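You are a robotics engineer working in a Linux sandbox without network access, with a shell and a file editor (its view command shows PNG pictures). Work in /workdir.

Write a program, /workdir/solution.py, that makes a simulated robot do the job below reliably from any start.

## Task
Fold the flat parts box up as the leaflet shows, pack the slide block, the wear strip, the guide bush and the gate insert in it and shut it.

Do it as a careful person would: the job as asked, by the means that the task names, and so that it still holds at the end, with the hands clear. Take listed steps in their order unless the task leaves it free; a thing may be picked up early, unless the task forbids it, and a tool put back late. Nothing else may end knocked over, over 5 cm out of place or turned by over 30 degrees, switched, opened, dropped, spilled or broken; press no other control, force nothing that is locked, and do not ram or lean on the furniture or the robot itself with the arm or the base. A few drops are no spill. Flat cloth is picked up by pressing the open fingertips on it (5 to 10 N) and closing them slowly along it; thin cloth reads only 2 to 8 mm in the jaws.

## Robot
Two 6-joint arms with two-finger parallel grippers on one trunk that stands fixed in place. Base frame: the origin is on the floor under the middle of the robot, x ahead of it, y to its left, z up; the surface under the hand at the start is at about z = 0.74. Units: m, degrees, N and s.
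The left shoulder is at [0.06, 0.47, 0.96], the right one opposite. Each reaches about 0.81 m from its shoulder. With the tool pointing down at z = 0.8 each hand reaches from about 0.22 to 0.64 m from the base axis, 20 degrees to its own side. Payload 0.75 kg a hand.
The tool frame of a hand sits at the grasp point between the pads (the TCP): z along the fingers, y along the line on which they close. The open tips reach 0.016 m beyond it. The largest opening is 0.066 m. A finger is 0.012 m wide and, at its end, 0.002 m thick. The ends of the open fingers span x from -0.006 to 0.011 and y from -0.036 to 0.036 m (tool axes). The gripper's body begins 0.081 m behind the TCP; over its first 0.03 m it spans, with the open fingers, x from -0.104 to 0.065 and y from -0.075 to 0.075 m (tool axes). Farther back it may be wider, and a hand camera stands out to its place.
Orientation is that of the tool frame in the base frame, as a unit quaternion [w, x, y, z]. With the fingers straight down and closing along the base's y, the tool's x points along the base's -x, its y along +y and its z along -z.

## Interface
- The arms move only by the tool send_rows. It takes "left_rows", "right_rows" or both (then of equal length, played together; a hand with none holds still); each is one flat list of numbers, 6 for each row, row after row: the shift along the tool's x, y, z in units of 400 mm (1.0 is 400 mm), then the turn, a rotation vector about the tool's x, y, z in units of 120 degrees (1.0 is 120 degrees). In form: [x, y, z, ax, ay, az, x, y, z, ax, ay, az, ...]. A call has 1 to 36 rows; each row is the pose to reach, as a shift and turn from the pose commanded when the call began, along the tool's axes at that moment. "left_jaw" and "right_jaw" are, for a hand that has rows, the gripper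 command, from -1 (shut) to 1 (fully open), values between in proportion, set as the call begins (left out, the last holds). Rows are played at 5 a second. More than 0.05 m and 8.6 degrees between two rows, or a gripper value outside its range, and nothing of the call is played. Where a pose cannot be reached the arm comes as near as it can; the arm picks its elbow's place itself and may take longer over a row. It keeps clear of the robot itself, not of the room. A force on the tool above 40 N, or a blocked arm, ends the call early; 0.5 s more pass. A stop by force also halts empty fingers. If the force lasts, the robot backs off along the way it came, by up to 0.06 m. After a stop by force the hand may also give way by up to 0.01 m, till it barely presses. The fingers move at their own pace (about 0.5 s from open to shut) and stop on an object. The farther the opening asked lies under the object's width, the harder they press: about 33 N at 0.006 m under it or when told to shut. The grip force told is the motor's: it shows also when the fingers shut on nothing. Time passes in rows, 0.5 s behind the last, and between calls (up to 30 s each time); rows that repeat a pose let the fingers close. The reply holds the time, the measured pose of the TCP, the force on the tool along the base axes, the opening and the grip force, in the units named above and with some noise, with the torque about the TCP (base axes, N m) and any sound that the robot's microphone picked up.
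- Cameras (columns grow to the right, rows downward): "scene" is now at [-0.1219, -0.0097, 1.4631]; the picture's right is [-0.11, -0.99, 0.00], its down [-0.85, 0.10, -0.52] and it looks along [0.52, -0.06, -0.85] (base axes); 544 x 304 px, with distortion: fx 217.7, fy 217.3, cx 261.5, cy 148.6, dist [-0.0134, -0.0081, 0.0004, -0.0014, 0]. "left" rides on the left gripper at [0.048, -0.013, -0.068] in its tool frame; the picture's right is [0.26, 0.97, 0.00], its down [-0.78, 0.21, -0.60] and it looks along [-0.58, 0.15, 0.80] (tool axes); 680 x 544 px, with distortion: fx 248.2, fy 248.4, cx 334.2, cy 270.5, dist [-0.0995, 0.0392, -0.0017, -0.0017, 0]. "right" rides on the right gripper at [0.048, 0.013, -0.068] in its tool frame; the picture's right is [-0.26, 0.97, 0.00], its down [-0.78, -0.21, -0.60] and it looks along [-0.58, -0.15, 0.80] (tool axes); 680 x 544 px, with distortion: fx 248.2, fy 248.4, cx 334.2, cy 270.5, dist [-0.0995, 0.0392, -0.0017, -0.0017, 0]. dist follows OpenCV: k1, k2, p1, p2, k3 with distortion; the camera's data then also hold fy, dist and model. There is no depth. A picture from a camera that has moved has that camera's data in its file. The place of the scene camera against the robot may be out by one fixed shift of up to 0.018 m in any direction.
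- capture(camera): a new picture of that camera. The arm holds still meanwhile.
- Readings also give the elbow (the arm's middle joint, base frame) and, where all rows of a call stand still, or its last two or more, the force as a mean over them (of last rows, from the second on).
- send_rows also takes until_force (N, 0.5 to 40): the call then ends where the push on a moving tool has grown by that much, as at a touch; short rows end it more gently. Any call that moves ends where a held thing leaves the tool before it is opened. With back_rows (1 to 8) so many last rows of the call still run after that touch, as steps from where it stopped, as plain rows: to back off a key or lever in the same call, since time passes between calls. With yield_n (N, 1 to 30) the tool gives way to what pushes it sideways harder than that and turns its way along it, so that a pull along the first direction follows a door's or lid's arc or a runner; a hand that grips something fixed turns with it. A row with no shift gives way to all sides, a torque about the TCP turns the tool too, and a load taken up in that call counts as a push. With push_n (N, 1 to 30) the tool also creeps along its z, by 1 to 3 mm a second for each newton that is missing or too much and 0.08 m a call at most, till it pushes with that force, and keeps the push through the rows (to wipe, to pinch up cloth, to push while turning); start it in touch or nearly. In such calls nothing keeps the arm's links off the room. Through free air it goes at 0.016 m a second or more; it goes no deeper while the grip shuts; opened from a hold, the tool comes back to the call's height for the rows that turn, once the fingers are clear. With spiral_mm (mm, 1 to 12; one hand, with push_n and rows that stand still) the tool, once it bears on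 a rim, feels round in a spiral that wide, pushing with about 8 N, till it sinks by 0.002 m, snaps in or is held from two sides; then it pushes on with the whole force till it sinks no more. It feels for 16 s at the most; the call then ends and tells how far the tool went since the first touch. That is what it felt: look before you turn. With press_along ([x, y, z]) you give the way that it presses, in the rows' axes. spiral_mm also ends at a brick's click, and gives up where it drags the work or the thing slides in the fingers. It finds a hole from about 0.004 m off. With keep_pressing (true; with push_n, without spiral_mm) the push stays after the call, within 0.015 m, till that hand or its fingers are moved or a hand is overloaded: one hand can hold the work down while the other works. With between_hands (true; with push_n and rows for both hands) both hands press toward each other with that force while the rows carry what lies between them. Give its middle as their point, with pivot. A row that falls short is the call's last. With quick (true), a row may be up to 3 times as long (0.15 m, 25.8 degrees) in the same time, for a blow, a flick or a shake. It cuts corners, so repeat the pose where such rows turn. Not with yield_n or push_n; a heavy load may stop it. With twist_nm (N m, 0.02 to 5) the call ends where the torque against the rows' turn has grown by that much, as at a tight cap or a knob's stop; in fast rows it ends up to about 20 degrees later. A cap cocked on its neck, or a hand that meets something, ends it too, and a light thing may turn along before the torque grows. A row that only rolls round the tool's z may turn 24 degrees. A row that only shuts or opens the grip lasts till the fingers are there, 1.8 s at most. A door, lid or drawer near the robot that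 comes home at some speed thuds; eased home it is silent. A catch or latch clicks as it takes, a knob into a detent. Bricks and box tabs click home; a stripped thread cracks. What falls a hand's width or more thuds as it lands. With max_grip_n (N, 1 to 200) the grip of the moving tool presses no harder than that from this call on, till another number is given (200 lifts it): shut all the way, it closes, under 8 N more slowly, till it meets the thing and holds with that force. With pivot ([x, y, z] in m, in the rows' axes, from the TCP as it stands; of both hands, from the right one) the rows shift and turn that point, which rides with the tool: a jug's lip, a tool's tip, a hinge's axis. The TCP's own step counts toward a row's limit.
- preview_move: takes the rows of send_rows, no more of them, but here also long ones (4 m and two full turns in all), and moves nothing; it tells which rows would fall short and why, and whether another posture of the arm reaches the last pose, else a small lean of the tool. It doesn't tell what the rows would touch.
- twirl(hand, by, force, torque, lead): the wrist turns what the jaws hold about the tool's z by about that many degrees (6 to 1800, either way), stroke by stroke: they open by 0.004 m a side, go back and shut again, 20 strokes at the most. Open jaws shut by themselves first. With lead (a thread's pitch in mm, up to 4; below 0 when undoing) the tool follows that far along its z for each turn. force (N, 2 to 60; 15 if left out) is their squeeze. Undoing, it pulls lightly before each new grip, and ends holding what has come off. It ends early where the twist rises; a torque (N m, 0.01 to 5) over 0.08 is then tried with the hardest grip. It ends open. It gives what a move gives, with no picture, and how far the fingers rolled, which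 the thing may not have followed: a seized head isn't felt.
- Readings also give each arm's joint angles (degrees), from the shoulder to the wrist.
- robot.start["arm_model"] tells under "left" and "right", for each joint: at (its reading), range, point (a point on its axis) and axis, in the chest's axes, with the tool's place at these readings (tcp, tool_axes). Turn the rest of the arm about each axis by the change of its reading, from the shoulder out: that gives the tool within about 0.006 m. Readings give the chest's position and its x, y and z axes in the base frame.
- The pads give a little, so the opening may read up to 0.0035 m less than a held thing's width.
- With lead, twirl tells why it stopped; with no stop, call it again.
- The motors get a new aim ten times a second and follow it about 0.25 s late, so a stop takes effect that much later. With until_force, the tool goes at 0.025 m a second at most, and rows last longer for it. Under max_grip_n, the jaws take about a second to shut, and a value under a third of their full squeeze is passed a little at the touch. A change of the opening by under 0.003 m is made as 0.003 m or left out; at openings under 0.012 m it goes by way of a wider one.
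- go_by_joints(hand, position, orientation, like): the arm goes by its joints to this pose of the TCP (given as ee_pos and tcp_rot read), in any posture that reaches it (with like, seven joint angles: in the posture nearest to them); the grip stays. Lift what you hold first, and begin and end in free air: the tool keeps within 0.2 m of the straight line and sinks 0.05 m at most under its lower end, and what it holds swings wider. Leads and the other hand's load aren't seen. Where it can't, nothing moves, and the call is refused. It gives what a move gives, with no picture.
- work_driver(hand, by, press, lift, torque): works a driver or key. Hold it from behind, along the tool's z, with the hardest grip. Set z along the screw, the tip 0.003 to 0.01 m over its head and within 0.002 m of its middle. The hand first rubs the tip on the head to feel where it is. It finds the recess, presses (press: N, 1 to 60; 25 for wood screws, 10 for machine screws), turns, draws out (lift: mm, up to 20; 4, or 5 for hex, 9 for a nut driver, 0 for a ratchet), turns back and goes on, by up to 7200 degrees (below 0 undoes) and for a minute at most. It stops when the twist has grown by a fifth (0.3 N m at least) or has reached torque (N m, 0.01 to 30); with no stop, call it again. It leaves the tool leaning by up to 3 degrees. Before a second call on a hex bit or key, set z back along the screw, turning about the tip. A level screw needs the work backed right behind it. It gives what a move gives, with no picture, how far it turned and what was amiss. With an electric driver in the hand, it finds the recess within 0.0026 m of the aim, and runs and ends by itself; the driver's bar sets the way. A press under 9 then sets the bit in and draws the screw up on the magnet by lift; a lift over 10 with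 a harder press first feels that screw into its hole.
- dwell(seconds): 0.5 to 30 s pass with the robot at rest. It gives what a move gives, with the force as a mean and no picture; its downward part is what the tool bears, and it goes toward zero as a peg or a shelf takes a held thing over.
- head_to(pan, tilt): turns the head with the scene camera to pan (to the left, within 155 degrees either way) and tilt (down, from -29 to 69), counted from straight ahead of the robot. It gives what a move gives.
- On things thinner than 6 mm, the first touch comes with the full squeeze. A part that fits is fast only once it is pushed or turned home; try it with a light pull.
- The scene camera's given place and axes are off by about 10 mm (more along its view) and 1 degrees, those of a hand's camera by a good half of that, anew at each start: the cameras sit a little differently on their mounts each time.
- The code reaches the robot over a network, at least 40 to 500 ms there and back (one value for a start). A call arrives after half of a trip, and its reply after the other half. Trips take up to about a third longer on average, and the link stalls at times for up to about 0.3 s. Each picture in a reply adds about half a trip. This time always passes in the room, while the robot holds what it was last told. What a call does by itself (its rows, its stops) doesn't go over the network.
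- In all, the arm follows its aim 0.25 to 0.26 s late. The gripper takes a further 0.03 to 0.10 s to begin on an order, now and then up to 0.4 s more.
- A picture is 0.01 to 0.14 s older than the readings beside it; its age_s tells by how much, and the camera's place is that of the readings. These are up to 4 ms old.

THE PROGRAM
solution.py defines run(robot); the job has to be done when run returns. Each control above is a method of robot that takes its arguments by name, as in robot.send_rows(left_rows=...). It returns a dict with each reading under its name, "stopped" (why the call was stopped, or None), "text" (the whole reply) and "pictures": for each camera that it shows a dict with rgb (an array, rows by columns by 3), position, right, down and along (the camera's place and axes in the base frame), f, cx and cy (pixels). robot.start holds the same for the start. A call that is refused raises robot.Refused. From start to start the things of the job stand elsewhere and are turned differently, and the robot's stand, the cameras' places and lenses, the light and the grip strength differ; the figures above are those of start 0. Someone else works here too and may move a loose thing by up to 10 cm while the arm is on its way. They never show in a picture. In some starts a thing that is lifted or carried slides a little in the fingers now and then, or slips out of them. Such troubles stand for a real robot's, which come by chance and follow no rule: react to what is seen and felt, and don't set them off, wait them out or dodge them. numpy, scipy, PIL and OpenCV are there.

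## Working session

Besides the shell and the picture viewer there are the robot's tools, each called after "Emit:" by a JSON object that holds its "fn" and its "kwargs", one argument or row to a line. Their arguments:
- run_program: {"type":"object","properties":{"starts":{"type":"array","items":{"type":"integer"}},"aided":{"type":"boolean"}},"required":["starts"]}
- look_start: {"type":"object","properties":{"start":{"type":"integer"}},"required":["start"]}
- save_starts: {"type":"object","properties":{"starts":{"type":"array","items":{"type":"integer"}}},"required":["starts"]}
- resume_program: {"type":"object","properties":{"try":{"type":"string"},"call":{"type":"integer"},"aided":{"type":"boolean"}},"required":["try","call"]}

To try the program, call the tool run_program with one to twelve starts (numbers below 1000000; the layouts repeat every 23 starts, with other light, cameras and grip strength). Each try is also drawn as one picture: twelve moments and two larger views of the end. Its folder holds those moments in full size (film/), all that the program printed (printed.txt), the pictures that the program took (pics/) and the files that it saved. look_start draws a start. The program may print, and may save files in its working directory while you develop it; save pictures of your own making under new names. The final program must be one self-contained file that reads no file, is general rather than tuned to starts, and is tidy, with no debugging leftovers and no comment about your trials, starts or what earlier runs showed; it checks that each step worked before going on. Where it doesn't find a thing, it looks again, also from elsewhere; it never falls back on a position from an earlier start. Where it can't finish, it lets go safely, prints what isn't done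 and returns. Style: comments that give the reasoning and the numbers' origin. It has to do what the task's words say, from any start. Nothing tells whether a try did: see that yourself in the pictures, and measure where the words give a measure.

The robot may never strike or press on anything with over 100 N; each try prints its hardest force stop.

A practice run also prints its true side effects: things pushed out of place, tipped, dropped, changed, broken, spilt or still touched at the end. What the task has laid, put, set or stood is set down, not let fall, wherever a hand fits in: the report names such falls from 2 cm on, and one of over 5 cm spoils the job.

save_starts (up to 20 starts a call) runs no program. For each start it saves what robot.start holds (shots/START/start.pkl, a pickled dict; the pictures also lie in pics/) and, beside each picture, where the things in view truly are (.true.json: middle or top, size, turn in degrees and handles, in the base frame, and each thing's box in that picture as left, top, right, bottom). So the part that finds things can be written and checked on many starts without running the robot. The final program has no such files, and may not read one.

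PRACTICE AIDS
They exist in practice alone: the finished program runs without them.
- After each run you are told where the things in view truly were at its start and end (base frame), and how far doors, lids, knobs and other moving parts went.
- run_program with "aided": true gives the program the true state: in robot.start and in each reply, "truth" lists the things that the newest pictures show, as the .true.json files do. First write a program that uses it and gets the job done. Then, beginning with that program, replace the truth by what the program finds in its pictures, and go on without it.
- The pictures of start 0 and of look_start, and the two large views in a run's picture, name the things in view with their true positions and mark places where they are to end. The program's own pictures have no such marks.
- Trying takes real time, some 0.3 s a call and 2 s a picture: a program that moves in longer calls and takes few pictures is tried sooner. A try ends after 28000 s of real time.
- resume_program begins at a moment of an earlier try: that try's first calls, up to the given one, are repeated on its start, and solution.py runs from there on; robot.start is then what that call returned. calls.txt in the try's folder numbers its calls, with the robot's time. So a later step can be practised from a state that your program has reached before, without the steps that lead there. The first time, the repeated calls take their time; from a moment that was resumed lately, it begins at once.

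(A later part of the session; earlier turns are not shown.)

Emit:
{"fn": "run_program", "kwargs": {
  "starts": [23,25,26,31,34,35,36,37,39,41,44,33],
  "aided": true
}}

```text
start 23: the program ran to its end; ended at 1133 s after 838 calls; force stops 0; side effects: none; picture: runs/076_start23/film.png
truly, at the start (base frame, m): flat parts box middle [0.352, -0.146, 0.741], turned -98.0 degrees; slide block middle [0.473, 0.059, 0.761], turned 160.0 degrees; flat parts box inside top [0.354, -0.146, 0.743], turned -98.0 degrees; wear strip middle [0.417, 0.172, 0.76], turned 160.0 degrees; guide bush middle [0.387, 0.091, 0.761], turned 160.0 degrees; gate insert middle [0.503, 0.14, 0.76], turned 160.0 degrees; grey kit board middle [0.449, 0.123, 0.746], turned 160.0 degrees; flat parts box front wall middle [0.257, -0.132, 0.741], turned to -0.0 degrees (shut 90.0, open 0.0); flat parts box wall top middle [0.23, -0.128, 0.741], turned to -0.0 degrees (shut 90.0, open 0.0); flat parts box left side middle [0.369, -0.031, 0.741], turned to 0.0 degrees (shut 90.0, open 0.0); flat parts box right side middle [0.336, -0.261, 0.741], turned to 0.0 degrees (shut 90.0, open 0.0); flat parts box back wall middle [0.448, -0.159, 0.741], turned to -0.0 degrees (shut 90.0, open 0.0); flat parts box inner wall middle [0.202, -0.124, 0.741], turned to 0.0 degrees (shut 90.0, open 0.0); flat parts box left front ear middle [0.272, -0.017, 0.741], turned to -0.0 degrees (shut 90.0, open 0.0); flat parts box right front ear middle [0.239, -0.247, 0.741], turned to -0.0 degrees (shut 90.0, open 0.0); flat parts box left back ear middle [0.464, -0.045, 0.741], turned to 0.0 degrees (shut 90.0, open 0.0)
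truly, at the end (base frame, m): flat parts box middle [0.352, -0.102, 0.741], turned -155.0 degrees; slide block middle [0.395, -0.111, 0.752], turned 115.0 degrees; flat parts box inside top [0.353, -0.104, 0.743], turned -155.0 degrees; wear strip middle [0.332, -0.141, 0.751], turned 116.0 degrees; guide bush middle [0.375, -0.066, 0.752], turned -144.0 degrees; gate insert middle [0.31, -0.096, 0.751], turned -156.0 degrees; flat parts box right back ear middle [0.323, -0.192, 0.766], turned to 89.5 degrees (shut 90.0, open 0.0); flat parts box back wall middle [0.383, -0.168, 0.766], turned to 87.4 degrees (shut 90.0, open 0.0); grey kit board middle [0.449, 0.123, 0.746], turned 160.0 degrees; flat parts box right lid wing middle [0.275, -0.144, 0.772], turned to 87.8 degrees (shut 90.0, open 0.0); flat parts box right side middle [0.269, -0.141, 0.766], turned to 89.3 degrees (shut 90.0, open 0.0); flat parts box lid middle [0.355, -0.109, 0.79], turned to 92.9 degrees (shut 90.0, open 0.0); flat parts box left back ear middle [0.439, -0.137, 0.766], turned to 89.4 degrees (shut 90.0, open 0.0); blue t-shirt middle [0.543, -0.671, 0.786], its own corners (two of the hem, then the upper outer ends) [[0.586, -0.573, 0.742], [0.567, -0.605, 0.741], [0.503, -0.575, 0.771], [0.518, -0.575, 0.744]], the middle of its top edge [0.522, -0.73, 0.819], 12% lying open
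truly, parts that move: flat parts box front wall turns from 90 (shut) to 0 (open) degrees: -0 at the start, -1.3 to 90.6 on the way, 89.5 at the end; flat parts box wall top turns from 90 (shut) to 0 (open) degrees: -0 at the start, -0 to 81.4 on the way, 81.3 at the end; flat parts box left side turns from 90 (shut) to 0 (open) degrees: 0 at the start, 0 to 147.4 on the way, 89.6 at the end; flat parts box right side turns from 90 (shut) to 0 (open) degrees: 0 at the start, 0 to 146.2 on the way, 89.3 at the end; flat parts box back wall turns from 90 (shut) to 0 (open) degrees: -0 at the start, -1.2 to 90.5 on the way, 87.4 at the end; flat parts box inner wall turns from 90 (shut) to 0 (open) degrees: 0 at the start, -0.3 to 139 on the way, 97.7 at the end; flat parts box left front ear turns from 90 (shut) to 0 (open) degrees: -0 at the start, -22.7 to 158.8 on the way, 89.6 at the end; flat parts box right front ear turns from 90 (shut) to 0 (open) degrees: -0 at the start, -18.4 to 158.2 on the way, 89.6 at the end

start 25: the program ran to its end; ended at 1664 s after 1059 calls; force stops 0; side effects: none; picture: runs/076_start25/film.png
truly, at the start (base frame, m): flat parts box middle [0.43, -0.099, 0.741], turned 174.0 degrees; slide block middle [0.47, 0.193, 0.761], turned -179.0 degrees; flat parts box inside top [0.43, -0.101, 0.743], turned 174.0 degrees; wear strip middle [0.376, 0.278, 0.76], turned -179.0 degrees; guide bush middle [0.378, 0.191, 0.761], turned -179.0 degrees; gate insert middle [0.468, 0.28, 0.76], turned -179.0 degrees; flat parts box right side middle [0.315, -0.087, 0.741], turned to 0.0 degrees (shut 90.0, open 0.0); flat parts box right front ear middle [0.326, 0.01, 0.741], turned to -0.0 degrees (shut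 90.0, open 0.0); flat parts box front wall middle [0.441, -0.004, 0.741], turned to -0.0 degrees (shut 90.0, open 0.0); flat parts box wall top middle [0.444, 0.024, 0.741], turned to -0.0 degrees (shut 90.0, open 0.0); flat parts box right back ear middle [0.305, -0.182, 0.741], turned to 0.0 degrees (shut 90.0, open 0.0); flat parts box inner wall middle [0.447, 0.051, 0.741], turned to -0.0 degrees (shut 90.0, open 0.0); flat parts box back wall middle [0.42, -0.195, 0.741], turned to -0.0 degrees (shut 90.0, open 0.0); flat parts box left side middle [0.546, -0.112, 0.741], turned to 0.0 degrees (shut 90.0, open 0.0); flat parts box left front ear middle [0.557, -0.016, 0.741], turned to -0.0 degrees (shut 90.0, open 0.0); flat parts box right lid wing middle [0.304, -0.277, 0.741], turned to 0.0 degrees (shut 90.0, open 0.0)
truly, at the end (base frame, m): flat parts box middle [0.338, -0.106, 0.741], turned -155.0 degrees; slide block middle [0.379, -0.112, 0.752], turned 116.0 degrees; flat parts box inside top [0.338, -0.107, 0.743], turned -155.0 degrees; wear strip middle [0.318, -0.145, 0.751], turned -64.0 degrees; guide bush middle [0.36, -0.069, 0.752], turned -94.0 degrees; gate insert middle [0.296, -0.099, 0.751], turned -64.0 degrees; grey kit board middle [0.424, 0.244, 0.746], turned -179.0 degrees; flat parts box right back ear middle [0.309, -0.195, 0.766], turned to 89.5 degrees (shut 90.0, open 0.0); flat parts box back wall middle [0.369, -0.172, 0.766], turned to 87.5 degrees (shut 90.0, open 0.0); flat parts box right lid wing middle [0.262, -0.146, 0.771], turned to 94.8 degrees (shut 90.0, open 0.0); flat parts box right side middle [0.255, -0.145, 0.766], turned to 90.4 degrees (shut 90.0, open 0.0); flat parts box lid middle [0.341, -0.112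, 0.79], turned to 93.2 degrees (shut 90.0, open 0.0); blue t-shirt middle [0.543, -0.621, 0.786], its own corners (two of the hem, then the upper outer ends) [[0.586, -0.523, 0.742], [0.567, -0.555, 0.741], [0.503, -0.524, 0.771], [0.517, -0.525, 0.744]], the middle of its top edge [0.522, -0.68, 0.819], 12% lying open; flat parts box left back ear middle [0.425, -0.14, 0.766], turned to 89.4 degrees (shut 90.0, open 0.0)
truly, parts that move: flat parts box right side turns from 90 (shut) to 0 (open) degrees: 0 at the start, 0 to 148.4 on the way, 90.4 at the end; flat parts box right front ear turns from 90 (shut) to 0 (open) degrees: -0 at the start, -25.7 to 158.4 on the way, 89.6 at the end; flat parts box front wall turns from 90 (shut) to 0 (open) degrees: -0 at the start, -0.6 to 90.7 on the way, 89.5 at the end; flat parts box wall top turns from 90 (shut) to 0 (open) degrees: -0 at the start, -0 to 83.1 on the way, 80.8 at the end; flat parts box right back ear turns from 90 (shut) to 0 (open) degrees: 0 at the start, -25.8 to 157.8 on the way, 89.5 at the end; flat parts box inner wall turns from 90 (shut) to 0 (open) degrees: -0 at the start, -0.3 to 136.9 on the way, 98.2 at the end; flat parts box back wall turns from 90 (shut) to 0 (open) degrees: -0 at the start, -1.2 to 90.5 on the way, 87.5 at the end; flat parts box left side turns from 90 (shut) to 0 (open) degrees: 0 at the start, 0 to 147.1 on the way, 90.1 at the end
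mishap: out of reach
mishap: out of reach
mishap: out of reach
mishap: the lid has come down on a wall

start 26: the program ran to its end; ended at 1400 s after 1036 calls; force stops 0; side effects: none; picture: runs/076_start26/film.png
truly, at the start (base frame, m): flat parts box middle [0.325, -0.174, 0.741], turned -169.0 degrees; slide block middle [0.336, 0.224, 0.761], turned -7.0 degrees; flat parts box inside top [0.326, -0.175, 0.743], turned -169.0 degrees; wear strip middle [0.417, 0.127, 0.76], turned -7.0 degrees; guide bush middle [0.428, 0.214, 0.761], turned -7.0 degrees; gate insert middle [0.326, 0.138, 0.76], turned -7.0 degrees; flat parts box wall top middle [0.302, -0.052, 0.741], turned to -0.0 degrees (shut 90.0, open 0.0); flat parts box front wall middle [0.307, -0.079, 0.741], turned to -0.0 degrees (shut 90.0, open 0.0); flat parts box inner wall middle [0.297, -0.025, 0.741], turned to -0.0 degrees (shut 90.0, open 0.0); flat parts box right front ear middle [0.193, -0.1, 0.741], turned to -0.0 degrees (shut 90.0, open 0.0); grey kit board middle [0.375, 0.168, 0.746], turned -7.0 degrees; flat parts box left front ear middle [0.421, -0.056, 0.741], turned to -0.0 degrees (shut 90.0, open 0.0); flat parts box right side middle [0.211, -0.196, 0.741], turned to 0.0 degrees (shut 90.0, open 0.0); flat parts box left side middle [0.44, -0.152, 0.741], turned to 0.0 degrees (shut 90.0, open 0.0); flat parts box back wall middle [0.343, -0.268, 0.741], turned to -0.0 degrees (shut 90.0, open 0.0); flat parts box right back ear middle [0.229, -0.289, 0.741], turned to 0.0 degrees (shut 90.0, open 0.0)
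truly, at the end (base frame, m): flat parts box middle [0.33, -0.108, 0.741], turned -155.0 degrees; slide block middle [0.371, -0.113, 0.752], turned -64.0 degrees; flat parts box inside top [0.331, -0.109, 0.743], turned -155.0 degrees; wear strip middle [0.312, -0.147, 0.751], turned -63.0 degrees; guide bush middle [0.354, -0.071, 0.752], turned 79.0 degrees; gate insert middle [0.289, -0.098, 0.751], turned 25.0 degrees; grey kit board middle [0.375, 0.168, 0.746], turned -7.0 degrees; flat parts box right back ear middle [0.301, -0.197, 0.766], turned to 89.6 degrees (shut 90.0, open 0.0); flat parts box back wall middle [0.361, -0.173, 0.766], turned to 87.5 degrees (shut 90.0, open 0.0); flat parts box right lid wing middle [0.254, -0.149, 0.771], turned to 92.0 degrees (shut 90.0, open 0.0); flat parts box right side middle [0.247, -0.147, 0.766], turned to 89.3 degrees (shut 90.0, open 0.0); flat parts box lid middle [0.333, -0.114, 0.79], turned to 93.1 degrees (shut 90.0, open 0.0); flat parts box left back ear middle [0.417, -0.142, 0.766], turned to 89.6 degrees (shut 90.0, open 0.0); blue t-shirt middle [0.543, -0.671, 0.786], its own corners (two of the hem, then the upper outer ends) [[0.586, -0.573, 0.742], [0.567, -0.605, 0.741], [0.503, -0.574, 0.771], [0.517, -0.575, 0.744]], the middle of its top edge [0.522, -0.73, 0.819], 12% lying open
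truly, parts that move: flat parts box wall top turns from 90 (shut) to 0 (open) degrees: -0 at the start, -1 to 84.1 on the way, 82.2 at the end; flat parts box front wall turns from 90 (shut) to 0 (open) degrees: -0 at the start, -0.3 to 90.6 on the way, 89.5 at the end; flat parts box inner wall turns from 90 (shut) to 0 (open) degrees: -0 at the start, -0.2 to 141 on the way, 96.9 at the end; flat parts box right front ear turns from 90 (shut) to 0 (open) degrees: -0 at the start, -24 to 158.1 on the way, 89.6 at the end; flat parts box left front ear turns from 90 (shut) to 0 (open) degrees: -0 at the start, -25.2 to 158.4 on the way, 89.6 at the end; flat parts box right side turns from 90 (shut) to 0 (open) degrees: 0 at the start, 0 to 147.9 on the way, 89.3 at the end; flat parts box left side turns from 90 (shut) to 0 (open) degrees: 0 at the start, 0 to 148.4 on the way, 89.3 at the end; flat parts box back wall turns from 90 (shut) to 0 (open) degrees: -0 at the start, -1.4 to 90.5 on the way, 87.5 at the end
mishap: the lid has come down on a wall

start 31: the program ran to its end; ended at 1348 s after 847 calls; force stops 0; side effects: none; picture: runs/076_start31/film.png
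truly, at the start (base frame, m): flat parts box middle [0.445, -0.307, 0.741], turned -167.0 degrees; slide block middle [0.335, 0.089, 0.761], turned 17.0 degrees; flat parts box inside top [0.446, -0.308, 0.743], turned -167.0 degrees; wear strip middle [0.448, 0.032, 0.76], turned 17.0 degrees; guide bush middle [0.423, 0.115, 0.761], turned 17.0 degrees; gate insert middle [0.36, 0.006, 0.76], turned 17.0 degrees; grey kit board middle [0.393, 0.052, 0.746], turned 17.0 degrees; flat parts box right front ear middle [0.31, -0.238, 0.741], turned to -0.0 degrees (shut 90.0, open 0.0); flat parts box right side middle [0.332, -0.333, 0.741], turned to 0.0 degrees (shut 90.0, open 0.0); flat parts box front wall middle [0.423, -0.213, 0.741], turned to -0.0 degrees (shut 90.0, open 0.0); flat parts box wall top middle [0.417, -0.186, 0.741], turned to -0.0 degrees (shut 90.0, open 0.0); flat parts box inner wall middle [0.411, -0.159, 0.741], turned to -0.0 degrees (shut 90.0, open 0.0); flat parts box right back ear middle [0.354, -0.426, 0.741], turned to 0.0 degrees (shut 90.0, open 0.0); flat parts box back wall middle [0.467, -0.401, 0.741], turned to -0.0 degrees (shut 90.0, open 0.0); flat parts box left front ear middle [0.536, -0.186, 0.741], turned to -0.0 degrees (shut 90.0, open 0.0); flat parts box left side middle [0.558, -0.28, 0.741], turned to 0.0 degrees (shut 90.0, open 0.0)
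truly, at the end (base frame, m): flat parts box middle [0.316, -0.151, 0.741], turned -169.0 degrees; slide block middle [0.335, 0.089, 0.761], turned 17.0 degrees; flat parts box inside top [0.317, -0.153, 0.743], turned -169.0 degrees; wear strip middle [0.448, 0.032, 0.76], turned 17.0 degrees; guide bush middle [0.423, 0.115, 0.761], turned 17.0 degrees; gate insert middle [0.36, 0.006, 0.76], turned 17.0 degrees; flat parts box lid flap middle [0.358, -0.37, 0.862], turned to 57.6 degrees (shut 90.0, open 0.0); flat parts box right lid wing middle [0.261, -0.325, 0.822], turned to 90.4 degrees (shut 90.0, open 0.0); flat parts box lid middle [0.347, -0.316, 0.805], turned to 0.1 degrees (shut 90.0, open 0.0); flat parts box left lid wing middle [0.43, -0.293, 0.822], turned to 95.0 degrees (shut 90.0, open 0.0); flat parts box right back ear middle [0.266, -0.232, 0.767], turned to 85.1 degrees (shut 90.0, open 0.0); flat parts box back wall middle [0.333, -0.242, 0.755], turned to 33.3 degrees (shut 90.0, open 0.0); flat parts box left back ear middle [0.393, -0.208, 0.767], turned to 85.6 degrees (shut 90.0, open 0.0); flat parts box right side middle [0.226, -0.168, 0.766], turned to 88.7 degrees (shut 90.0, open 0.0); flat parts box left side middle [0.407, -0.134, 0.766], turned to 88.7 degrees (shut 90.0, open 0.0); flat parts box wall top middle [0.304, -0.084, 0.791], turned to 79.5 degrees (shut 90.0, open 0.0)
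truly, parts that move: flat parts box right front ear turns from 90 (shut) to 0 (open) degrees: -0 at the start, -27.7 to 159.4 on the way, 89.6 at the end; flat parts box right side turns from 90 (shut) to 0 (open) degrees: 0 at the start, 0 to 149.2 on the way, 88.7 at the end; flat parts box front wall turns from 90 (shut) to 0 (open) degrees: -0 at the start, -1 to 90.6 on the way, 89.5 at the end; flat parts box wall top turns from 90 (shut) to 0 (open) degrees: -0 at the start, -0.7 to 81.2 on the way, 79.5 at the end; flat parts box inner wall turns from 90 (shut) to 0 (open) degrees: -0 at the start, -0.3 to 140.5 on the way, 99.5 at the end; flat parts box right back ear turns from 90 (shut) to 0 (open) degrees: 0 at the start, -27.8 to 159.1 on the way, 85.1 at the end; flat parts box back wall turns from 90 (shut) to 0 (open) degrees: -0 at the start, -1.2 to 83.9 on the way, 33.3 at the end; flat parts box left front ear turns from 90 (shut) to 0 (open) degrees: -0 at the start, -23.9 to 156.1 on the way, 89.6 at the end
pressing again: stopped in row 3 (right hand): the held thing left the tool; the commanded pose is now the measured one
mishap: the slide block and its place are not both within reach
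mishap: the slide block and its place are not both within reach
mishap: the slide block and its place are not both within reach
mishap: the slide block and its place are not both within reach
mishap: the slide block and its place are not both within reach
mishap: the slide block and its place are not both within reach
mishap: the slide block and its place are not both within reach
Stopped: the slide block is not in the box. Not done: pack the slide block; pack the wear strip; pack the guide bush; pack the gate insert; shut the lid.

start 34: the program ran to its end; ended at 1315 s after 813 calls; force stops 6, the hardest at 53 N; side effects: none; picture: runs/076_start34/film.png
truly, at the start (base frame, m): flat parts box middle [0.381, -0.136, 0.741], turned -107.0 degrees; slide block middle [0.448, 0.199, 0.761], turned 10.0 degrees; flat parts box inside top [0.383, -0.137, 0.743], turned -107.0 degrees; wear strip middle [0.553, 0.129, 0.76], turned 10.0 degrees; guide bush middle [0.538, 0.215, 0.761], turned 10.0 degrees; gate insert middle [0.462, 0.113, 0.76], turned 10.0 degrees; grey kit board middle [0.501, 0.155, 0.746], turned 10.0 degrees; flat parts box front wall middle [0.289, -0.109, 0.741], turned to -0.0 degrees (shut 90.0, open 0.0); flat parts box wall top middle [0.263, -0.101, 0.741], turned to -0.0 degrees (shut 90.0, open 0.0); flat parts box inner wall middle [0.236, -0.093, 0.741], turned to -0.0 degrees (shut 90.0, open 0.0); flat parts box right front ear middle [0.255, -0.22, 0.741], turned to -0.0 degrees (shut 90.0, open 0.0); flat parts box right side middle [0.348, -0.248, 0.741], turned to 0.0 degrees (shut 90.0, open 0.0); flat parts box left front ear middle [0.321, 0.003, 0.741], turned to -0.0 degrees (shut 90.0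, open 0.0); flat parts box left side middle [0.415, -0.025, 0.741], turned to 0.0 degrees (shut 90.0, open 0.0); flat parts box back wall middle [0.474, -0.164, 0.741], turned to -0.0 degrees (shut 90.0, open 0.0); flat parts box right back ear middle [0.44, -0.275, 0.741], turned to 0.0 degrees (shut 90.0, open 0.0)
truly, at the end (base frame, m): flat parts box middle [0.36, -0.169, 0.741], turned -80.0 degrees; slide block middle [0.448, 0.199, 0.761], turned 10.0 degrees; flat parts box inside top [0.361, -0.169, 0.743], turned -80.0 degrees; wear strip middle [0.553, 0.129, 0.76], turned 10.0 degrees; guide bush middle [0.538, 0.215, 0.761], turned 10.0 degrees; gate insert middle [0.462, 0.113, 0.76], turned 10.0 degrees; flat parts box right front ear middle [0.301, -0.245, 0.768], turned to 84.4 degrees (shut 90.0, open 0.0); flat parts box right side middle [0.376, -0.261, 0.766], turned to 85.2 degrees (shut 90.0, open 0.0); flat parts box inner wall middle [0.283, -0.183, 0.795], turned to 67.6 degrees (shut 90.0, open 0.0); flat parts box wall top middle [0.26, -0.187, 0.784], turned to 41.1 degrees (shut 90.0, open 0.0); flat parts box right back ear middle [0.442, -0.222, 0.768], turned to 83.1 degrees (shut 90.0, open 0.0); flat parts box front wall middle [0.274, -0.184, 0.761], turned to 52.3 degrees (shut 90.0, open 0.0); grey kit board middle [0.501, 0.155, 0.746], turned 10.0 degrees; flat parts box back wall middle [0.455, -0.152, 0.741], turned to 0.0 degrees (shut 90.0, open 0.0); flat parts box right lid wing middle [0.565, -0.24, 0.742], turned to 0.5 degrees (shut 90.0, open 0.0); flat parts box left side middle [0.344, -0.077, 0.766], turned to 86.1 degrees (shut 90.0, open 0.0)
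truly, parts that move: flat parts box front wall turns from 90 (shut) to 0 (open) degrees: -0 at the start, -1.9 to 90.7 on the way, 52.3 at the end; flat parts box wall top turns from 90 (shut) to 0 (open) degrees: -0 at the start, -0.1 to 69.7 on the way, 41.1 at the end; flat parts box inner wall turns from 90 (shut) to 0 (open) degrees: -0 at the start, -0.2 to 139.2 on the way, 67.6 at the end; flat parts box right front ear turns from 90 (shut) to 0 (open) degrees: -0 at the start, -25.8 to 156.1 on the way, 84.4 at the end; flat parts box right side turns from 90 (shut) to 0 (open) degrees: 0 at the start, 0 to 148.8 on the way, 85.2 at the end; flat parts box left front ear turns from 90 (shut) to 0 (open) degrees: -0 at the start, -47.5 to 159.8 on the way, 86.6 at the end; flat parts box left side turns from 90 (shut) to 0 (open) degrees: 0 at the start, 0 to 150.6 on the way, 86.1 at the end; flat parts box back wall turns from 90 (shut) to 0 (open) degrees: -0 at the start, -1.9 to 2 on the way, 0 at the end
mishap: stopped in row 1 (right hand): the force on the tool passed its limit at 40 N (the readings are from after the stop); the commanded pose is now the measured one
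mishap: stopped in row 1 (right hand): the force on the tool passed its limit at 46 N (the readings are from after the stop); the commanded pose is now the measured one
pressing again: stopped in row 5 (right hand): the force on the tool passed its limit at 40 N (the readings are from after the stop); the commanded pose is now the measured one
pressing again: stopped in row 3 (right hand): the force on the tool passed its limit at 41 N (the readings are from after the stop); the commanded pose is now the measured one
mishap: stopped in row 4 (right hand): the force on the tool passed its limit at 53 N (the readings are from after the stop); the commanded pose is now the measured one
mishap: out of reach
mishap: stopped in row 4 (right hand): the force on the tool passed its limit at 44 N (the readings are from after the stop); the commanded pose is now the measured one
Stopped: the front wall's tabs are not in their slots. Not done: roll the front wall and lock its tabs; fold the right wing; fold the left wing; fold the flap; raise the back wall; pack the slide block; pack the wear strip; pack the guide bush; pack the gate insert; shut the lid.

start 35: the program ran to its end; ended at 1570 s after 1102 calls; force stops 0; side effects: none; picture: runs/076_start35/film.png
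truly, at the start (base frame, m): flat parts box middle [0.294, -0.097, 0.741], turned 159.0 degrees; slide block middle [0.511, 0.241, 0.761], turned -121.0 degrees; flat parts box inside top [0.293, -0.099, 0.743], turned 159.0 degrees; wear strip middle [0.389, 0.207, 0.76], turned -121.0 degrees; guide bush middle [0.463, 0.162, 0.761], turned -121.0 degrees; gate insert middle [0.436, 0.286, 0.76], turned -121.0 degrees; flat parts box front wall middle [0.328, -0.007, 0.741], turned to -0.0 degrees (shut 90.0, open 0.0); flat parts box wall top middle [0.338, 0.019, 0.741], turned to -0.0 degrees (shut 90.0, open 0.0); flat parts box left front ear middle [0.437, -0.048, 0.741], turned to -0.0 degrees (shut 90.0, open 0.0); flat parts box inner wall middle [0.348, 0.044, 0.741], turned to -0.0 degrees (shut 90.0, open 0.0); flat parts box left side middle [0.402, -0.139, 0.741], turned to -0.0 degrees (shut 90.0, open 0.0); grey kit board middle [0.443, 0.229, 0.746], turned -121.0 degrees; flat parts box right front ear middle [0.221, 0.036, 0.741], turned to -0.0 degrees (shut 90.0, open 0.0); flat parts box right side middle [0.185, -0.055, 0.741], turned to -0.0 degrees (shut 90.0, open 0.0); flat parts box back wall middle [0.259, -0.187, 0.741], turned to -0.0 degrees (shut 90.0, open 0.0); flat parts box left back ear middle [0.368, -0.228, 0.741], turned to 0.0 degrees (shut 90.0, open 0.0)
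truly, at the end (base frame, m): flat parts box middle [0.329, -0.15, 0.741], turned -158.0 degrees; slide block middle [0.37, -0.16, 0.752], turned -70.0 degrees; flat parts box inside top [0.329, -0.151, 0.743], turned -158.0 degrees; wear strip middle [0.307, -0.189, 0.751], turned -69.0 degrees; guide bush middle [0.352, -0.115, 0.752], turned -70.0 degrees; gate insert middle [0.289, -0.145, 0.751], turned -67.0 degrees; flat parts box right back ear middle [0.294, -0.237, 0.766], turned to 89.5 degrees (shut 90.0, open 0.0); grey kit board middle [0.443, 0.229, 0.746], turned -121.0 degrees; flat parts box back wall middle [0.356, -0.217, 0.766], turned to 87.4 degrees (shut 90.0, open 0.0); flat parts box lid middle [0.331, -0.156, 0.79], turned to 92.6 degrees (shut 90.0, open 0.0); flat parts box right lid wing middle [0.25, -0.185, 0.772], turned to 92.9 degrees (shut 90.0, open 0.0); flat parts box right side middle [0.243, -0.184, 0.766], turned to 89.2 degrees (shut 90.0, open 0.0); flat parts box left back ear middle [0.414, -0.19, 0.766], turned to 89.5 degrees (shut 90.0, open 0.0); blue t-shirt middle [0.542, -0.573, 0.784], its own corners (two of the hem, then the upper outer ends) [[0.586, -0.473, 0.742], [0.568, -0.505, 0.741], [0.485, -0.462, 0.757], [0.518, -0.474, 0.744]], the middle of its top edge [0.518, -0.638, 0.809], 13% lying open; flat parts box left lid wing middle [0.412, -0.121, 0.772], turned to 88.9 degrees (shut 90.0, open 0.0); flat parts box wall top middle [0.304, -0.086, 0.791], turned to 84.6 degrees (shut 90.0, open 0.0)
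truly, parts that move: flat parts box front wall turns from 90 (shut) to 0 (open) degrees: -0 at the start, -1.3 to 90.6 on the way, 89.4 at the end; flat parts box wall top turns from 90 (shut) to 0 (open) degrees: -0 at the start, -0 to 85.2 on the way, 84.6 at the end; flat parts box left front ear turns from 90 (shut) to 0 (open) degrees: -0 at the start, -20.4 to 159.3 on the way, 89.6 at the end; flat parts box inner wall turns from 90 (shut) to 0 (open) degrees: -0 at the start, -0.3 to 134.5 on the way, 94.6 at the end; flat parts box left side turns from 90 (shut) to 0 (open) degrees: -0 at the start, -0 to 146.4 on the way, 89.2 at the end; flat parts box right front ear turns from 90 (shut) to 0 (open) degrees: -0 at the start, -23.7 to 156.8 on the way, 89.6 at the end; flat parts box right side turns from 90 (shut) to 0 (open) degrees: -0 at the start, -0 to 147.9 on the way, 89.2 at the end; flat parts box back wall turns from 90 (shut) to 0 (open) degrees: -0 at the start, -1.4 to 90.5 on the way, 87.4 at the end
mishap: stopped in row 6 (right hand): the held thing left the tool; the commanded pose is now the measured one
mishap: the gate insert is not in the jaws

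start 36: the program ran to its end; ended at 1545 s after 1018 calls; force stops 1, the hardest at 48 N; side effects: none; picture: runs/076_start36/film.png
truly, at the start (base frame, m): flat parts box middle [0.348, -0.2, 0.741], turned -130.0 degrees; slide block middle [0.484, 0.074, 0.761], turned -133.0 degrees; flat parts box inside top [0.349, -0.201, 0.743], turned -130.0 degrees; wear strip middle [0.357, 0.067, 0.76], turned -133.0 degrees; guide bush middle [0.421, 0.007, 0.761], turned -133.0 degrees; gate insert middle [0.42, 0.134, 0.76], turned -133.0 degrees; flat parts box back wall middle [0.422, -0.261, 0.741], turned to -0.0 degrees (shut 90.0, open 0.0); flat parts box lid middle [0.491, -0.32, 0.741], turned to 0.0 degrees (shut 90.0, open 0.0); flat parts box left lid wing middle [0.562, -0.241, 0.741], turned to 0.0 degrees (shut 90.0, open 0.0); flat parts box left back ear middle [0.496, -0.172, 0.741], turned to 0.0 degrees (shut 90.0, open 0.0); flat parts box right lid wing middle [0.426, -0.403, 0.741], turned to 0.0 degrees (shut 90.0, open 0.0); flat parts box lid flap middle [0.558, -0.375, 0.741], turned to 0.0 degrees (shut 90.0, open 0.0); flat parts box right back ear middle [0.347, -0.35, 0.741], turned to 0.0 degrees (shut 90.0, open 0.0); flat parts box left side middle [0.423, -0.111, 0.741], turned to 0.0 degrees (shut 90.0, open 0.0); flat parts box right side middle [0.273, -0.289, 0.741], turned to 0.0 degrees (shut 90.0, open 0.0); grey kit board middle [0.415, 0.077, 0.746], turned -133.0 degrees
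truly, at the end (base frame, m): flat parts box middle [0.326, -0.133, 0.741], turned -151.0 degrees; slide block middle [0.366, -0.136, 0.752], turned -61.0 degrees; flat parts box inside top [0.327, -0.134, 0.743], turned -151.0 degrees; wear strip middle [0.305, -0.172, 0.751], turned 118.0 degrees; guide bush middle [0.341, -0.09, 0.752], turned -164.0 degrees; gate insert middle [0.283, -0.125, 0.751], turned -61.0 degrees; flat parts box right back ear middle [0.303, -0.224, 0.766], turned to 89.6 degrees (shut 90.0, open 0.0); flat parts box back wall middle [0.361, -0.196, 0.766], turned to 87.5 degrees (shut 90.0, open 0.0); flat parts box right lid wing middle [0.253, -0.178, 0.771], turned to 93.8 degrees (shut 90.0, open 0.0); flat parts box right side middle [0.246, -0.178, 0.766], turned to 89.3 degrees (shut 90.0, open 0.0); flat parts box lid middle [0.329, -0.139, 0.79], turned to 93.1 degrees (shut 90.0, open 0.0); flat parts box left back ear middle [0.415, -0.161, 0.766], turned to 89.5 degrees (shut 90.0, open 0.0); grey kit board middle [0.415, 0.077, 0.746], turned -133.0 degrees; flat parts box right front ear middle [0.238, -0.104, 0.766], turned to 89.6 degrees (shut 90.0, open 0.0); flat parts box wall top middle [0.292, -0.073, 0.791], turned to 81.9 degrees (shut 90.0, open 0.0); flat parts box left lid wing middle [0.403, -0.095, 0.771], turned to 92.9 degrees (shut 90.0, open 0.0)
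truly, parts that move: flat parts box back wall turns from 90 (shut) to 0 (open) degrees: -0 at the start, -1.4 to 90.5 on the way, 87.5 at the end; flat parts box lid turns from 90 (shut) to 0 (open) degrees: 0 at the start, -1.9 to 93.1 on the way, 93.1 at the end; flat parts box left lid wing turns from 90 (shut) to 0 (open) degrees: 0 at the start, 0 to 170.4 on the way, 92.9 at the end; flat parts box left back ear turns from 90 (shut) to 0 (open) degrees: 0 at the start, -22.4 to 156 on the way, 89.5 at the end; flat parts box right lid wing turns from 90 (shut) to 0 (open) degrees: 0 at the start, 0 to 170.2 on the way, 93.8 at the end; flat parts box lid flap turns from 90 (shut) to 0 (open) degrees: 0 at the start, 0 to 112.8 on the way, 86.6 at the end; flat parts box right back ear turns from 90 (shut) to 0 (open) degrees: 0 at the start, -28.5 to 157.8 on the way, 89.6 at the end; flat parts box left side turns from 90 (shut) to 0 (open) degrees: 0 at the start, 0 to 147.5 on the way, 89.3 at the end
mishap: stopped in row 2 (right hand): the force on the tool passed its limit at 48 N (the readings are from after the stop); the commanded pose is now the measured one

start 37: the program ran to its end; ended at 1363 s after 933 calls; force stops 0; side effects: none; picture: runs/076_start37/film.png
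truly, at the start (base frame, m): flat parts box middle [0.396, -0.147, 0.741], turned -107.0 degrees; slide block middle [0.434, 0.126, 0.761], turned 90.0 degrees; flat parts box inside top [0.398, -0.148, 0.743], turned -107.0 degrees; wear strip middle [0.521, 0.218, 0.76], turned 90.0 degrees; guide bush middle [0.434, 0.218, 0.761], turned 90.0 degrees; gate insert middle [0.521, 0.126, 0.76], turned 90.0 degrees; flat parts box front wall middle [0.304, -0.12, 0.741], turned to -0.0 degrees (shut 90.0, open 0.0); flat parts box wall top middle [0.278, -0.112, 0.741], turned to -0.0 degrees (shut 90.0, open 0.0); flat parts box inner wall middle [0.251, -0.104, 0.741], turned to 0.0 degrees (shut 90.0, open 0.0); grey kit board middle [0.486, 0.171, 0.746], turned 90.0 degrees; flat parts box right front ear middle [0.27, -0.231, 0.741], turned to -0.0 degrees (shut 90.0, open 0.0); flat parts box right side middle [0.363, -0.259, 0.741], turned to 0.0 degrees (shut 90.0, open 0.0); flat parts box left front ear middle [0.336, -0.008, 0.741], turned to -0.0 degrees (shut 90.0, open 0.0); flat parts box left side middle [0.43, -0.036, 0.741], turned to 0.0 degrees (shut 90.0, open 0.0); flat parts box back wall middle [0.489, -0.175, 0.741], turned to -0.0 degrees (shut 90.0, open 0.0); flat parts box right back ear middle [0.455, -0.286, 0.741], turned to 0.0 degrees (shut 90.0, open 0.0)
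truly, at the end (base frame, m): flat parts box middle [0.343, -0.103, 0.741], turned -155.0 degrees; slide block middle [0.385, -0.11, 0.752], turned 114.0 degrees; flat parts box inside top [0.344, -0.104, 0.743], turned -155.0 degrees; wear strip middle [0.319, -0.14, 0.751], turned 114.0 degrees; guide bush middle [0.363, -0.062, 0.752], turned 175.0 degrees; gate insert middle [0.298, -0.096, 0.751], turned 115.0 degrees; flat parts box right back ear middle [0.313, -0.192, 0.766], turned to 89.6 degrees (shut 90.0, open 0.0); flat parts box back wall middle [0.373, -0.169, 0.766], turned to 87.5 degrees (shut 90.0, open 0.0); grey kit board middle [0.486, 0.171, 0.746], turned 90.0 degrees; flat parts box right lid wing middle [0.266, -0.143, 0.771], turned to 89.1 degrees (shut 90.0, open 0.0); flat parts box right side middle [0.26, -0.141, 0.766], turned to 89.4 degrees (shut 90.0, open 0.0); flat parts box lid middle [0.346, -0.109, 0.789], turned to 93.5 degrees (shut 90.0, open 0.0); flat parts box left back ear middle [0.43, -0.138, 0.766], turned to 89.4 degrees (shut 90.0, open 0.0); blue t-shirt middle [0.593, -0.621, 0.786], its own corners (two of the hem, then the upper outer ends) [[0.636, -0.523, 0.742], [0.617, -0.555, 0.741], [0.552, -0.524, 0.771], [0.568, -0.525, 0.744]], the middle of its top edge [0.572, -0.68, 0.819], 12% lying open
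truly, parts that move: flat parts box front wall turns from 90 (shut) to 0 (open) degrees: -0 at the start, -1.3 to 90.6 on the way, 89.5 at the end; flat parts box wall top turns from 90 (shut) to 0 (open) degrees: -0 at the start, -0.1 to 84.6 on the way, 82.7 at the end; flat parts box inner wall turns from 90 (shut) to 0 (open) degrees: 0 at the start, -0.3 to 133.3 on the way, 96.5 at the end; flat parts box right front ear turns from 90 (shut) to 0 (open) degrees: -0 at the start, -18.7 to 157.4 on the way, 89.6 at the end; flat parts box right side turns from 90 (shut) to 0 (open) degrees: 0 at the start, 0 to 145.5 on the way, 89.4 at the end; flat parts box left front ear turns from 90 (shut) to 0 (open) degrees: -0 at the start, -22.6 to 159.7 on the way, 89.6 at the end; flat parts box left side turns from 90 (shut) to 0 (open) degrees: 0 at the start, 0 to 147.3 on the way, 89.4 at the end; flat parts box back wall turns from 90 (shut) to 0 (open) degrees: -0 at the start, -1.4 to 90.5 on the way, 87.5 at the end

start 39: the program ran to its end; ended at 1195 s after 725 calls; force stops 4, the hardest at 45 N; side effects: none; picture: runs/076_start39/film.png
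truly, at the start (base frame, m): flat parts box middle [0.489, -0.229, 0.741], turned 142.0 degrees; slide block middle [0.517, 0.026, 0.761], turned 160.0 degrees; flat parts box inside top [0.488, -0.23, 0.743], turned 142.0 degrees; wear strip middle [0.46, 0.139, 0.76], turned 160.0 degrees; guide bush middle [0.431, 0.058, 0.761], turned 160.0 degrees; gate insert middle [0.547, 0.108, 0.76], turned 160.0 degrees; flat parts box right side middle [0.397, -0.157, 0.741], turned to 0.0 degrees (shut 90.0, open 0.0); flat parts box right back ear middle [0.338, -0.233, 0.741], turned to 0.0 degrees (shut 90.0, open 0.0); flat parts box right front ear middle [0.457, -0.081, 0.741], turned to -0.0 degrees (shut 90.0, open 0.0); flat parts box right lid wing middle [0.289, -0.314, 0.741], turned to 0.0 degrees (shut 90.0, open 0.0); flat parts box back wall middle [0.43, -0.305, 0.741], turned to -0.0 degrees (shut 90.0, open 0.0); grey kit board middle [0.492, 0.091, 0.746], turned 160.0 degrees; flat parts box front wall middle [0.548, -0.153, 0.741], turned to -0.0 degrees (shut 90.0, open 0.0); flat parts box lid middle [0.374, -0.377, 0.741], turned to 0.0 degrees (shut 90.0, open 0.0); flat parts box wall top middle [0.565, -0.131, 0.741], turned to -0.0 degrees (shut 90.0, open 0.0); flat parts box inner wall middle [0.582, -0.109, 0.741], turned to -0.0 degrees (shut 90.0, open 0.0)
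truly, at the end (base frame, m): flat parts box middle [0.369, -0.168, 0.742], turned -87.0 degrees; slide block middle [0.518, 0.031, 0.761], turned 161.0 degrees; flat parts box inside top [0.37, -0.168, 0.743], turned -87.0 degrees; wear strip middle [0.459, 0.143, 0.76], turned 162.0 degrees; guide bush middle [0.431, 0.061, 0.761], turned 162.0 degrees; gate insert middle [0.546, 0.113, 0.76], turned 161.0 degrees; flat parts box right side middle [0.374, -0.263, 0.766], turned to 81.6 degrees (shut 90.0, open 0.0); flat parts box right front ear middle [0.3, -0.239, 0.77], turned to 82.0 degrees (shut 90.0, open 0.0); flat parts box inner wall middle [0.281, -0.173, 0.803], turned to 72.9 degrees (shut 90.0, open 0.0); flat parts box right back ear middle [0.445, -0.232, 0.77], turned to 81.8 degrees (shut 90.0, open 0.0); flat parts box wall top middle [0.265, -0.174, 0.783], turned to 11.1 degrees (shut 90.0, open 0.0); flat parts box front wall middle [0.282, -0.173, 0.761], turned to 52.1 degrees (shut 90.0, open 0.0); flat parts box left front ear middle [0.294, -0.099, 0.775], turned to 85.2 degrees (shut 90.0, open 0.0); grey kit board middle [0.492, 0.096, 0.746], turned 161.0 degrees; flat parts box right lid wing middle [0.565, -0.262, 0.742], turned to 0.3 degrees (shut 90.0, open 0.0); flat parts box back wall middle [0.465, -0.162, 0.742], turned to 0.0 degrees (shut 90.0, open 0.0)
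truly, parts that move: flat parts box right side turns from 90 (shut) to 0 (open) degrees: 0 at the start, 0 to 147.5 on the way, 81.6 at the end; flat parts box right back ear turns from 90 (shut) to 0 (open) degrees: 0 at the start, -22.9 to 155.1 on the way, 81.8 at the end; flat parts box right front ear turns from 90 (shut) to 0 (open) degrees: -0 at the start, -22.7 to 154 on the way, 82 at the end; flat parts box right lid wing turns from 90 (shut) to 0 (open) degrees: 0 at the start, 0 to 0.3 on the way, 0.3 at the end; flat parts box back wall turns from 90 (shut) to 0 (open) degrees: -0 at the start, -1.5 to 2.7 on the way, 0 at the end; flat parts box front wall turns from 90 (shut) to 0 (open) degrees: -0 at the start, -1 to 90.8 on the way, 52.1 at the end; flat parts box lid turns from 90 (shut) to 0 (open) degrees: 0 at the start, -0.4 to 0.1 on the way, 0.1 at the end; flat parts box wall top turns from 90 (shut) to 0 (open) degrees: -0 at the start, -0.1 to 26.2 on the way, 11.1 at the end
mishap: stopped in row 28 (right hand): the force on the tool passed its limit at 40 N (the readings are from after the stop); the commanded pose is now the measured one
mishap: stopped in row 4 (right hand): the force on the tool passed its limit at 40 N (the readings are from after the stop); the commanded pose is now the measured one
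mishap: stopped in row 3 (right hand): the force on the tool passed its limit at 40 N (the readings are from after the stop); the commanded pose is now the measured one
mishap: out of reach
mishap: stopped in row 4 (right hand): the force on the tool passed its limit at 45 N (the readings are from after the stop); the commanded pose is now the measured one
mishap: out of reach
Stopped: the front wall's tabs are not in their slots. Not done: roll the front wall and lock its tabs; fold the right wing; fold the left wing; fold the flap; raise the back wall; pack the slide block; pack the wear strip; pack the guide bush; pack the gate insert; shut the lid.

start 41: the program ran to its end; ended at 1263 s after 928 calls; force stops 0; side effects: none; picture: runs/076_start41/film.png
truly, at the start (base frame, m): flat parts box middle [0.332, -0.125, 0.741], turned -91.0 degrees; slide block middle [0.401, 0.233, 0.761], turned -32.0 degrees; flat parts box inside top [0.334, -0.125, 0.743], turned -91.0 degrees; wear strip middle [0.434, 0.111, 0.76], turned -32.0 degrees; guide bush middle [0.479, 0.185, 0.761], turned -32.0 degrees; gate insert middle [0.355, 0.159, 0.76], turned -32.0 degrees; grey kit board middle [0.412, 0.165, 0.746], turned -32.0 degrees; flat parts box left front ear middle [0.236, -0.008, 0.741], turned to -0.0 degrees (shut 90.0, open 0.0); flat parts box front wall middle [0.236, -0.124, 0.741], turned to -0.0 degrees (shut 90.0, open 0.0); flat parts box left side middle [0.333, -0.009, 0.741], turned to 0.0 degrees (shut 90.0, open 0.0); flat parts box wall top middle [0.208, -0.124, 0.741], turned to -0.0 degrees (shut 90.0, open 0.0); flat parts box inner wall middle [0.181, -0.123, 0.741], turned to 0.0 degrees (shut 90.0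, open 0.0); flat parts box left back ear middle [0.429, -0.01, 0.741], turned to 0.0 degrees (shut 90.0, open 0.0); flat parts box back wall middle [0.428, -0.126, 0.741], turned to -0.0 degrees (shut 90.0, open 0.0); flat parts box right front ear middle [0.233, -0.24, 0.741], turned to -0.0 degrees (shut 90.0, open 0.0); flat parts box right side middle [0.331, -0.241, 0.741], turned to 0.0 degrees (shut 90.0, open 0.0)
truly, at the end (base frame, m): flat parts box middle [0.327, -0.1, 0.741], turned -155.0 degrees; slide block middle [0.369, -0.108, 0.752], turned -64.0 degrees; flat parts box inside top [0.328, -0.101, 0.743], turned -155.0 degrees; wear strip middle [0.306, -0.138, 0.751], turned -63.0 degrees; guide bush middle [0.348, -0.062, 0.752], turned 50.0 degrees; gate insert middle [0.285, -0.093, 0.751], turned 25.0 degrees; flat parts box right back ear middle [0.298, -0.189, 0.766], turned to 89.6 degrees (shut 90.0, open 0.0); grey kit board middle [0.412, 0.165, 0.746], turned -32.0 degrees; flat parts box back wall middle [0.358, -0.166, 0.766], turned to 87.5 degrees (shut 90.0, open 0.0); flat parts box right lid wing middle [0.251, -0.141, 0.771], turned to 91.0 degrees (shut 90.0, open 0.0); flat parts box right side middle [0.244, -0.139, 0.766], turned to 89.3 degrees (shut 90.0, open 0.0); flat parts box lid middle [0.33, -0.106, 0.789], turned to 93.4 degrees (shut 90.0, open 0.0); blue t-shirt middle [0.543, -0.621, 0.786], its own corners (two of the hem, then the upper outer ends) [[0.586, -0.523, 0.742], [0.567, -0.555, 0.741], [0.504, -0.525, 0.77], [0.52, -0.523, 0.745]], the middle of its top edge [0.522, -0.68, 0.819], 12% lying open; flat parts box left back ear middle [0.415, -0.135, 0.766], turned to 89.4 degrees (shut 90.0, open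 0.0)
truly, parts that move: flat parts box left front ear turns from 90 (shut) to 0 (open) degrees: -0 at the start, -18.7 to 153.7 on the way, 89.6 at the end; flat parts box front wall turns from 90 (shut) to 0 (open) degrees: -0 at the start, -0.7 to 90.6 on the way, 89.5 at the end; flat parts box left side turns from 90 (shut) to 0 (open) degrees: 0 at the start, 0 to 145.8 on the way, 89.8 at the end; flat parts box wall top turns from 90 (shut) to 0 (open) degrees: -0 at the start, -0 to 80.8 on the way, 80.7 at the end; flat parts box inner wall turns from 90 (shut) to 0 (open) degrees: 0 at the start, -0.6 to 135.7 on the way, 98.8 at the end; flat parts box left back ear turns from 90 (shut) to 0 (open) degrees: 0 at the start, -18.8 to 160.2 on the way, 89.4 at the end; flat parts box back wall turns from 90 (shut) to 0 (open) degrees: -0 at the start, -1.4 to 90.5 on the way, 87.5 at the end; flat parts box right front ear turns from 90 (shut) to 0 (open) degrees: -0 at the start, -24.4 to 158 on the way, 89.6 at the end
mishap: a finger has come down on something beside the wear strip

start 44: the program ran to its end; ended at 1552 s after 947 calls; force stops 1, the hardest at 40 N; side effects: none; picture: runs/076_start44/film.png
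truly, at the start (base frame, m): flat parts box middle [0.315, -0.232, 0.741], turned -71.0 degrees; slide block middle [0.499, 0.037, 0.761], turned 164.0 degrees; flat parts box inside top [0.317, -0.232, 0.743], turned -71.0 degrees; wear strip middle [0.436, 0.147, 0.76], turned 164.0 degrees; guide bush middle [0.411, 0.063, 0.761], turned 164.0 degrees; gate insert middle [0.524, 0.121, 0.76], turned 164.0 degrees; grey kit board middle [0.471, 0.1, 0.746], turned 164.0 degrees; flat parts box left lid wing middle [0.461, -0.071, 0.741], turned to 0.0 degrees (shut 90.0, open 0.0); flat parts box left back ear middle [0.368, -0.092, 0.741], turned to 0.0 degrees (shut 90.0, open 0.0); flat parts box left side middle [0.278, -0.122, 0.741], turned to 0.0 degrees (shut 90.0, open 0.0); flat parts box back wall middle [0.406, -0.201, 0.741], turned to -0.0 degrees (shut 90.0, open 0.0); flat parts box left front ear middle [0.185, -0.154, 0.741], turned to -0.0 degrees (shut 90.0, open 0.0); flat parts box front wall middle [0.224, -0.263, 0.741], turned to -0.0 degrees (shut 90.0, open 0.0); flat parts box wall top middle [0.197, -0.272, 0.741], turned to -0.0 degrees (shut 90.0, open 0.0); flat parts box right side middle [0.352, -0.342, 0.741], turned to 0.0 degrees (shut 90.0, open 0.0); flat parts box inner wall middle [0.171, -0.281, 0.741], turned to -0.0 degrees (shut 90.0, open 0.0)
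truly, at the end (base frame, m): flat parts box middle [0.345, -0.102, 0.741], turned -155.0 degrees; slide block middle [0.389, -0.11, 0.752], turned 115.0 degrees; flat parts box inside top [0.346, -0.104, 0.743], turned -155.0 degrees; wear strip middle [0.323, -0.142, 0.751], turned 115.0 degrees; guide bush middle [0.368, -0.065, 0.752], turned -171.0 degrees; gate insert middle [0.304, -0.097, 0.751], turned -153.0 degrees; flat parts box right back ear middle [0.316, -0.191, 0.766], turned to 89.6 degrees (shut 90.0, open 0.0); flat parts box back wall middle [0.376, -0.168, 0.766], turned to 87.5 degrees (shut 90.0, open 0.0); flat parts box right lid wing middle [0.267, -0.143, 0.771], turned to 87.8 degrees (shut 90.0, open 0.0); flat parts box right side middle [0.262, -0.141, 0.766], turned to 89.3 degrees (shut 90.0, open 0.0); flat parts box lid middle [0.348, -0.109, 0.79], turned to 93.1 degrees (shut 90.0, open 0.0); flat parts box left back ear middle [0.432, -0.137, 0.766], turned to 89.6 degrees (shut 90.0, open 0.0); grey kit board middle [0.471, 0.1, 0.746], turned 164.0 degrees
truly, parts that move: flat parts box left lid wing turns from 90 (shut) to 0 (open) degrees: 0 at the start, 0 to 169 on the way, 95 at the end; flat parts box left back ear turns from 90 (shut) to 0 (open) degrees: 0 at the start, -25.3 to 158.3 on the way, 89.6 at the end; flat parts box left side turns from 90 (shut) to 0 (open) degrees: 0 at the start, 0 to 148.4 on the way, 89.3 at the end; flat parts box back wall turns from 90 (shut) to 0 (open) degrees: -0 at the start, -1.4 to 90.5 on the way, 87.5 at the end; flat parts box left front ear turns from 90 (shut) to 0 (open) degrees: -0 at the start, -25.2 to 162.1 on the way, 89.6 at the end; flat parts box front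 wall turns from 90 (shut) to 0 (open) degrees: -0 at the start, -2.2 to 90.6 on the way, 89.5 at the end; flat parts box wall top turns from 90 (shut) to 0 (open) degrees: -0 at the start, -0 to 82.5 on the way, 80.8 at the end; flat parts box right side turns from 90 (shut) to 0 (open) degrees: 0 at the start, 0 to 147 on the way, 89.3 at the end
mishap: stopped in row 6 (right hand): the force on the tool passed its limit at 40 N (the readings are from after the stop); the commanded pose is now the measured one

start 33: the program ran to its end; ended at 1567 s after 979 calls; force stops 1, the hardest at 40 N; side effects: none; picture: runs/076_start33/film.png
truly, at the start (base frame, m): flat parts box middle [0.304, -0.189, 0.741], turned -120.0 degrees; slide block middle [0.443, 0.188, 0.761], turned -20.0 degrees; flat parts box inside top [0.305, -0.189, 0.743], turned -120.0 degrees; wear strip middle [0.498, 0.074, 0.76], turned -20.0 degrees; guide bush middle [0.529, 0.155, 0.761], turned -20.0 degrees; gate insert middle [0.412, 0.106, 0.76], turned -20.0 degrees; grey kit board middle [0.467, 0.123, 0.746], turned -20.0 degrees; flat parts box back wall middle [0.387, -0.237, 0.741], turned to -0.0 degrees (shut 90.0, open 0.0); flat parts box left back ear middle [0.445, -0.136, 0.741], turned to 0.0 degrees (shut 90.0, open 0.0); flat parts box left side middle [0.362, -0.088, 0.741], turned to 0.0 degrees (shut 90.0, open 0.0); flat parts box left lid wing middle [0.521, -0.193, 0.741], turned to 0.0 degrees (shut 90.0, open 0.0); flat parts box lid middle [0.466, -0.282, 0.741], turned to -0.0 degrees (shut 90.0, open 0.0); flat parts box front wall middle [0.22, -0.14, 0.741], turned to -0.0 degrees (shut 90.0, open 0.0); flat parts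 box left front ear middle [0.278, -0.039, 0.741], turned to -0.0 degrees (shut 90.0, open 0.0); flat parts box right back ear middle [0.328, -0.337, 0.741], turned to 0.0 degrees (shut 90.0, open 0.0); flat parts box right side middle [0.246, -0.289, 0.741], turned to 0.0 degrees (shut 90.0, open 0.0)
truly, at the end (base frame, m): flat parts box middle [0.319, -0.159, 0.741], turned 179.0 degrees; slide block middle [0.383, -0.062, 0.749], turned 89.0 degrees; flat parts box inside top [0.319, -0.16, 0.743], turned 179.0 degrees; wear strip middle [0.308, -0.058, 0.748], turned -91.0 degrees; guide bush middle [0.346, -0.067, 0.749], turned -32.0 degrees; gate insert middle [0.279, -0.02, 0.748], turned 28.0 degrees; flat parts box lid flap middle [0.317, -0.263, 0.923], turned to 56.3 degrees (shut 90.0, open 0.0); flat parts box lid middle [0.317, -0.27, 0.845], turned to 34.6 degrees (shut 90.0, open 0.0); flat parts box right lid wing middle [0.232, -0.251, 0.85], turned to 94.9 degrees (shut 90.0, open 0.0); flat parts box left lid wing middle [0.404, -0.254, 0.85], turned to 93.2 degrees (shut 90.0, open 0.0); flat parts box back wall middle [0.318, -0.247, 0.76], turned to 48.7 degrees (shut 90.0, open 0.0); flat parts box right back ear middle [0.253, -0.228, 0.767], turned to 85.8 degrees (shut 90.0, open 0.0); flat parts box left back ear middle [0.383, -0.23, 0.767], turned to 86.1 degrees (shut 90.0, open 0.0); flat parts box right side middle [0.227, -0.157, 0.766], turned to 88.7 degrees (shut 90.0, open 0.0); flat parts box left side middle [0.411, -0.16, 0.766], turned to 88.7 degrees (shut 90.0, open 0.0); grey kit board middle [0.467, 0.122, 0.746], turned -21.0 degrees
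truly, parts that move: flat parts box back wall turns from 90 (shut) to 0 (open) degrees: -0 at the start, -1.3 to 90.6 on the way, 48.7 at the end; flat parts box left back ear turns from 90 (shut) to 0 (open) degrees: 0 at the start, -20.4 to 161.6 on the way, 86.1 at the end; flat parts box left side turns from 90 (shut) to 0 (open) degrees: 0 at the start, 0 to 146.6 on the way, 88.7 at the end; flat parts box left lid wing turns from 90 (shut) to 0 (open) degrees: 0 at the start, 0 to 167.9 on the way, 93.2 at the end; flat parts box lid turns from 90 (shut) to 0 (open) degrees: -0 at the start, -0.7 to 70.4 on the way, 34.6 at the end; flat parts box front wall turns from 90 (shut) to 0 (open) degrees: -0 at the start, -0.7 to 90.6 on the way, 89.5 at the end; flat parts box left front ear turns from 90 (shut) to 0 (open) degrees: -0 at the start, -20.2 to 160.8 on the way, 89.6 at the end; flat parts box right back ear turns from 90 (shut) to 0 (open) degrees: 0 at the start, -22 to 159.6 on the way, 85.8 at the end
mishap: stopped in row 2 (right hand): the force on the tool passed its limit at 40 N (the readings are from after the stop); the commanded pose is now the measured one
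mishap: the slide block is not in the jaws
Stopped: the box cannot be made out. Not done: shut the lid.
```

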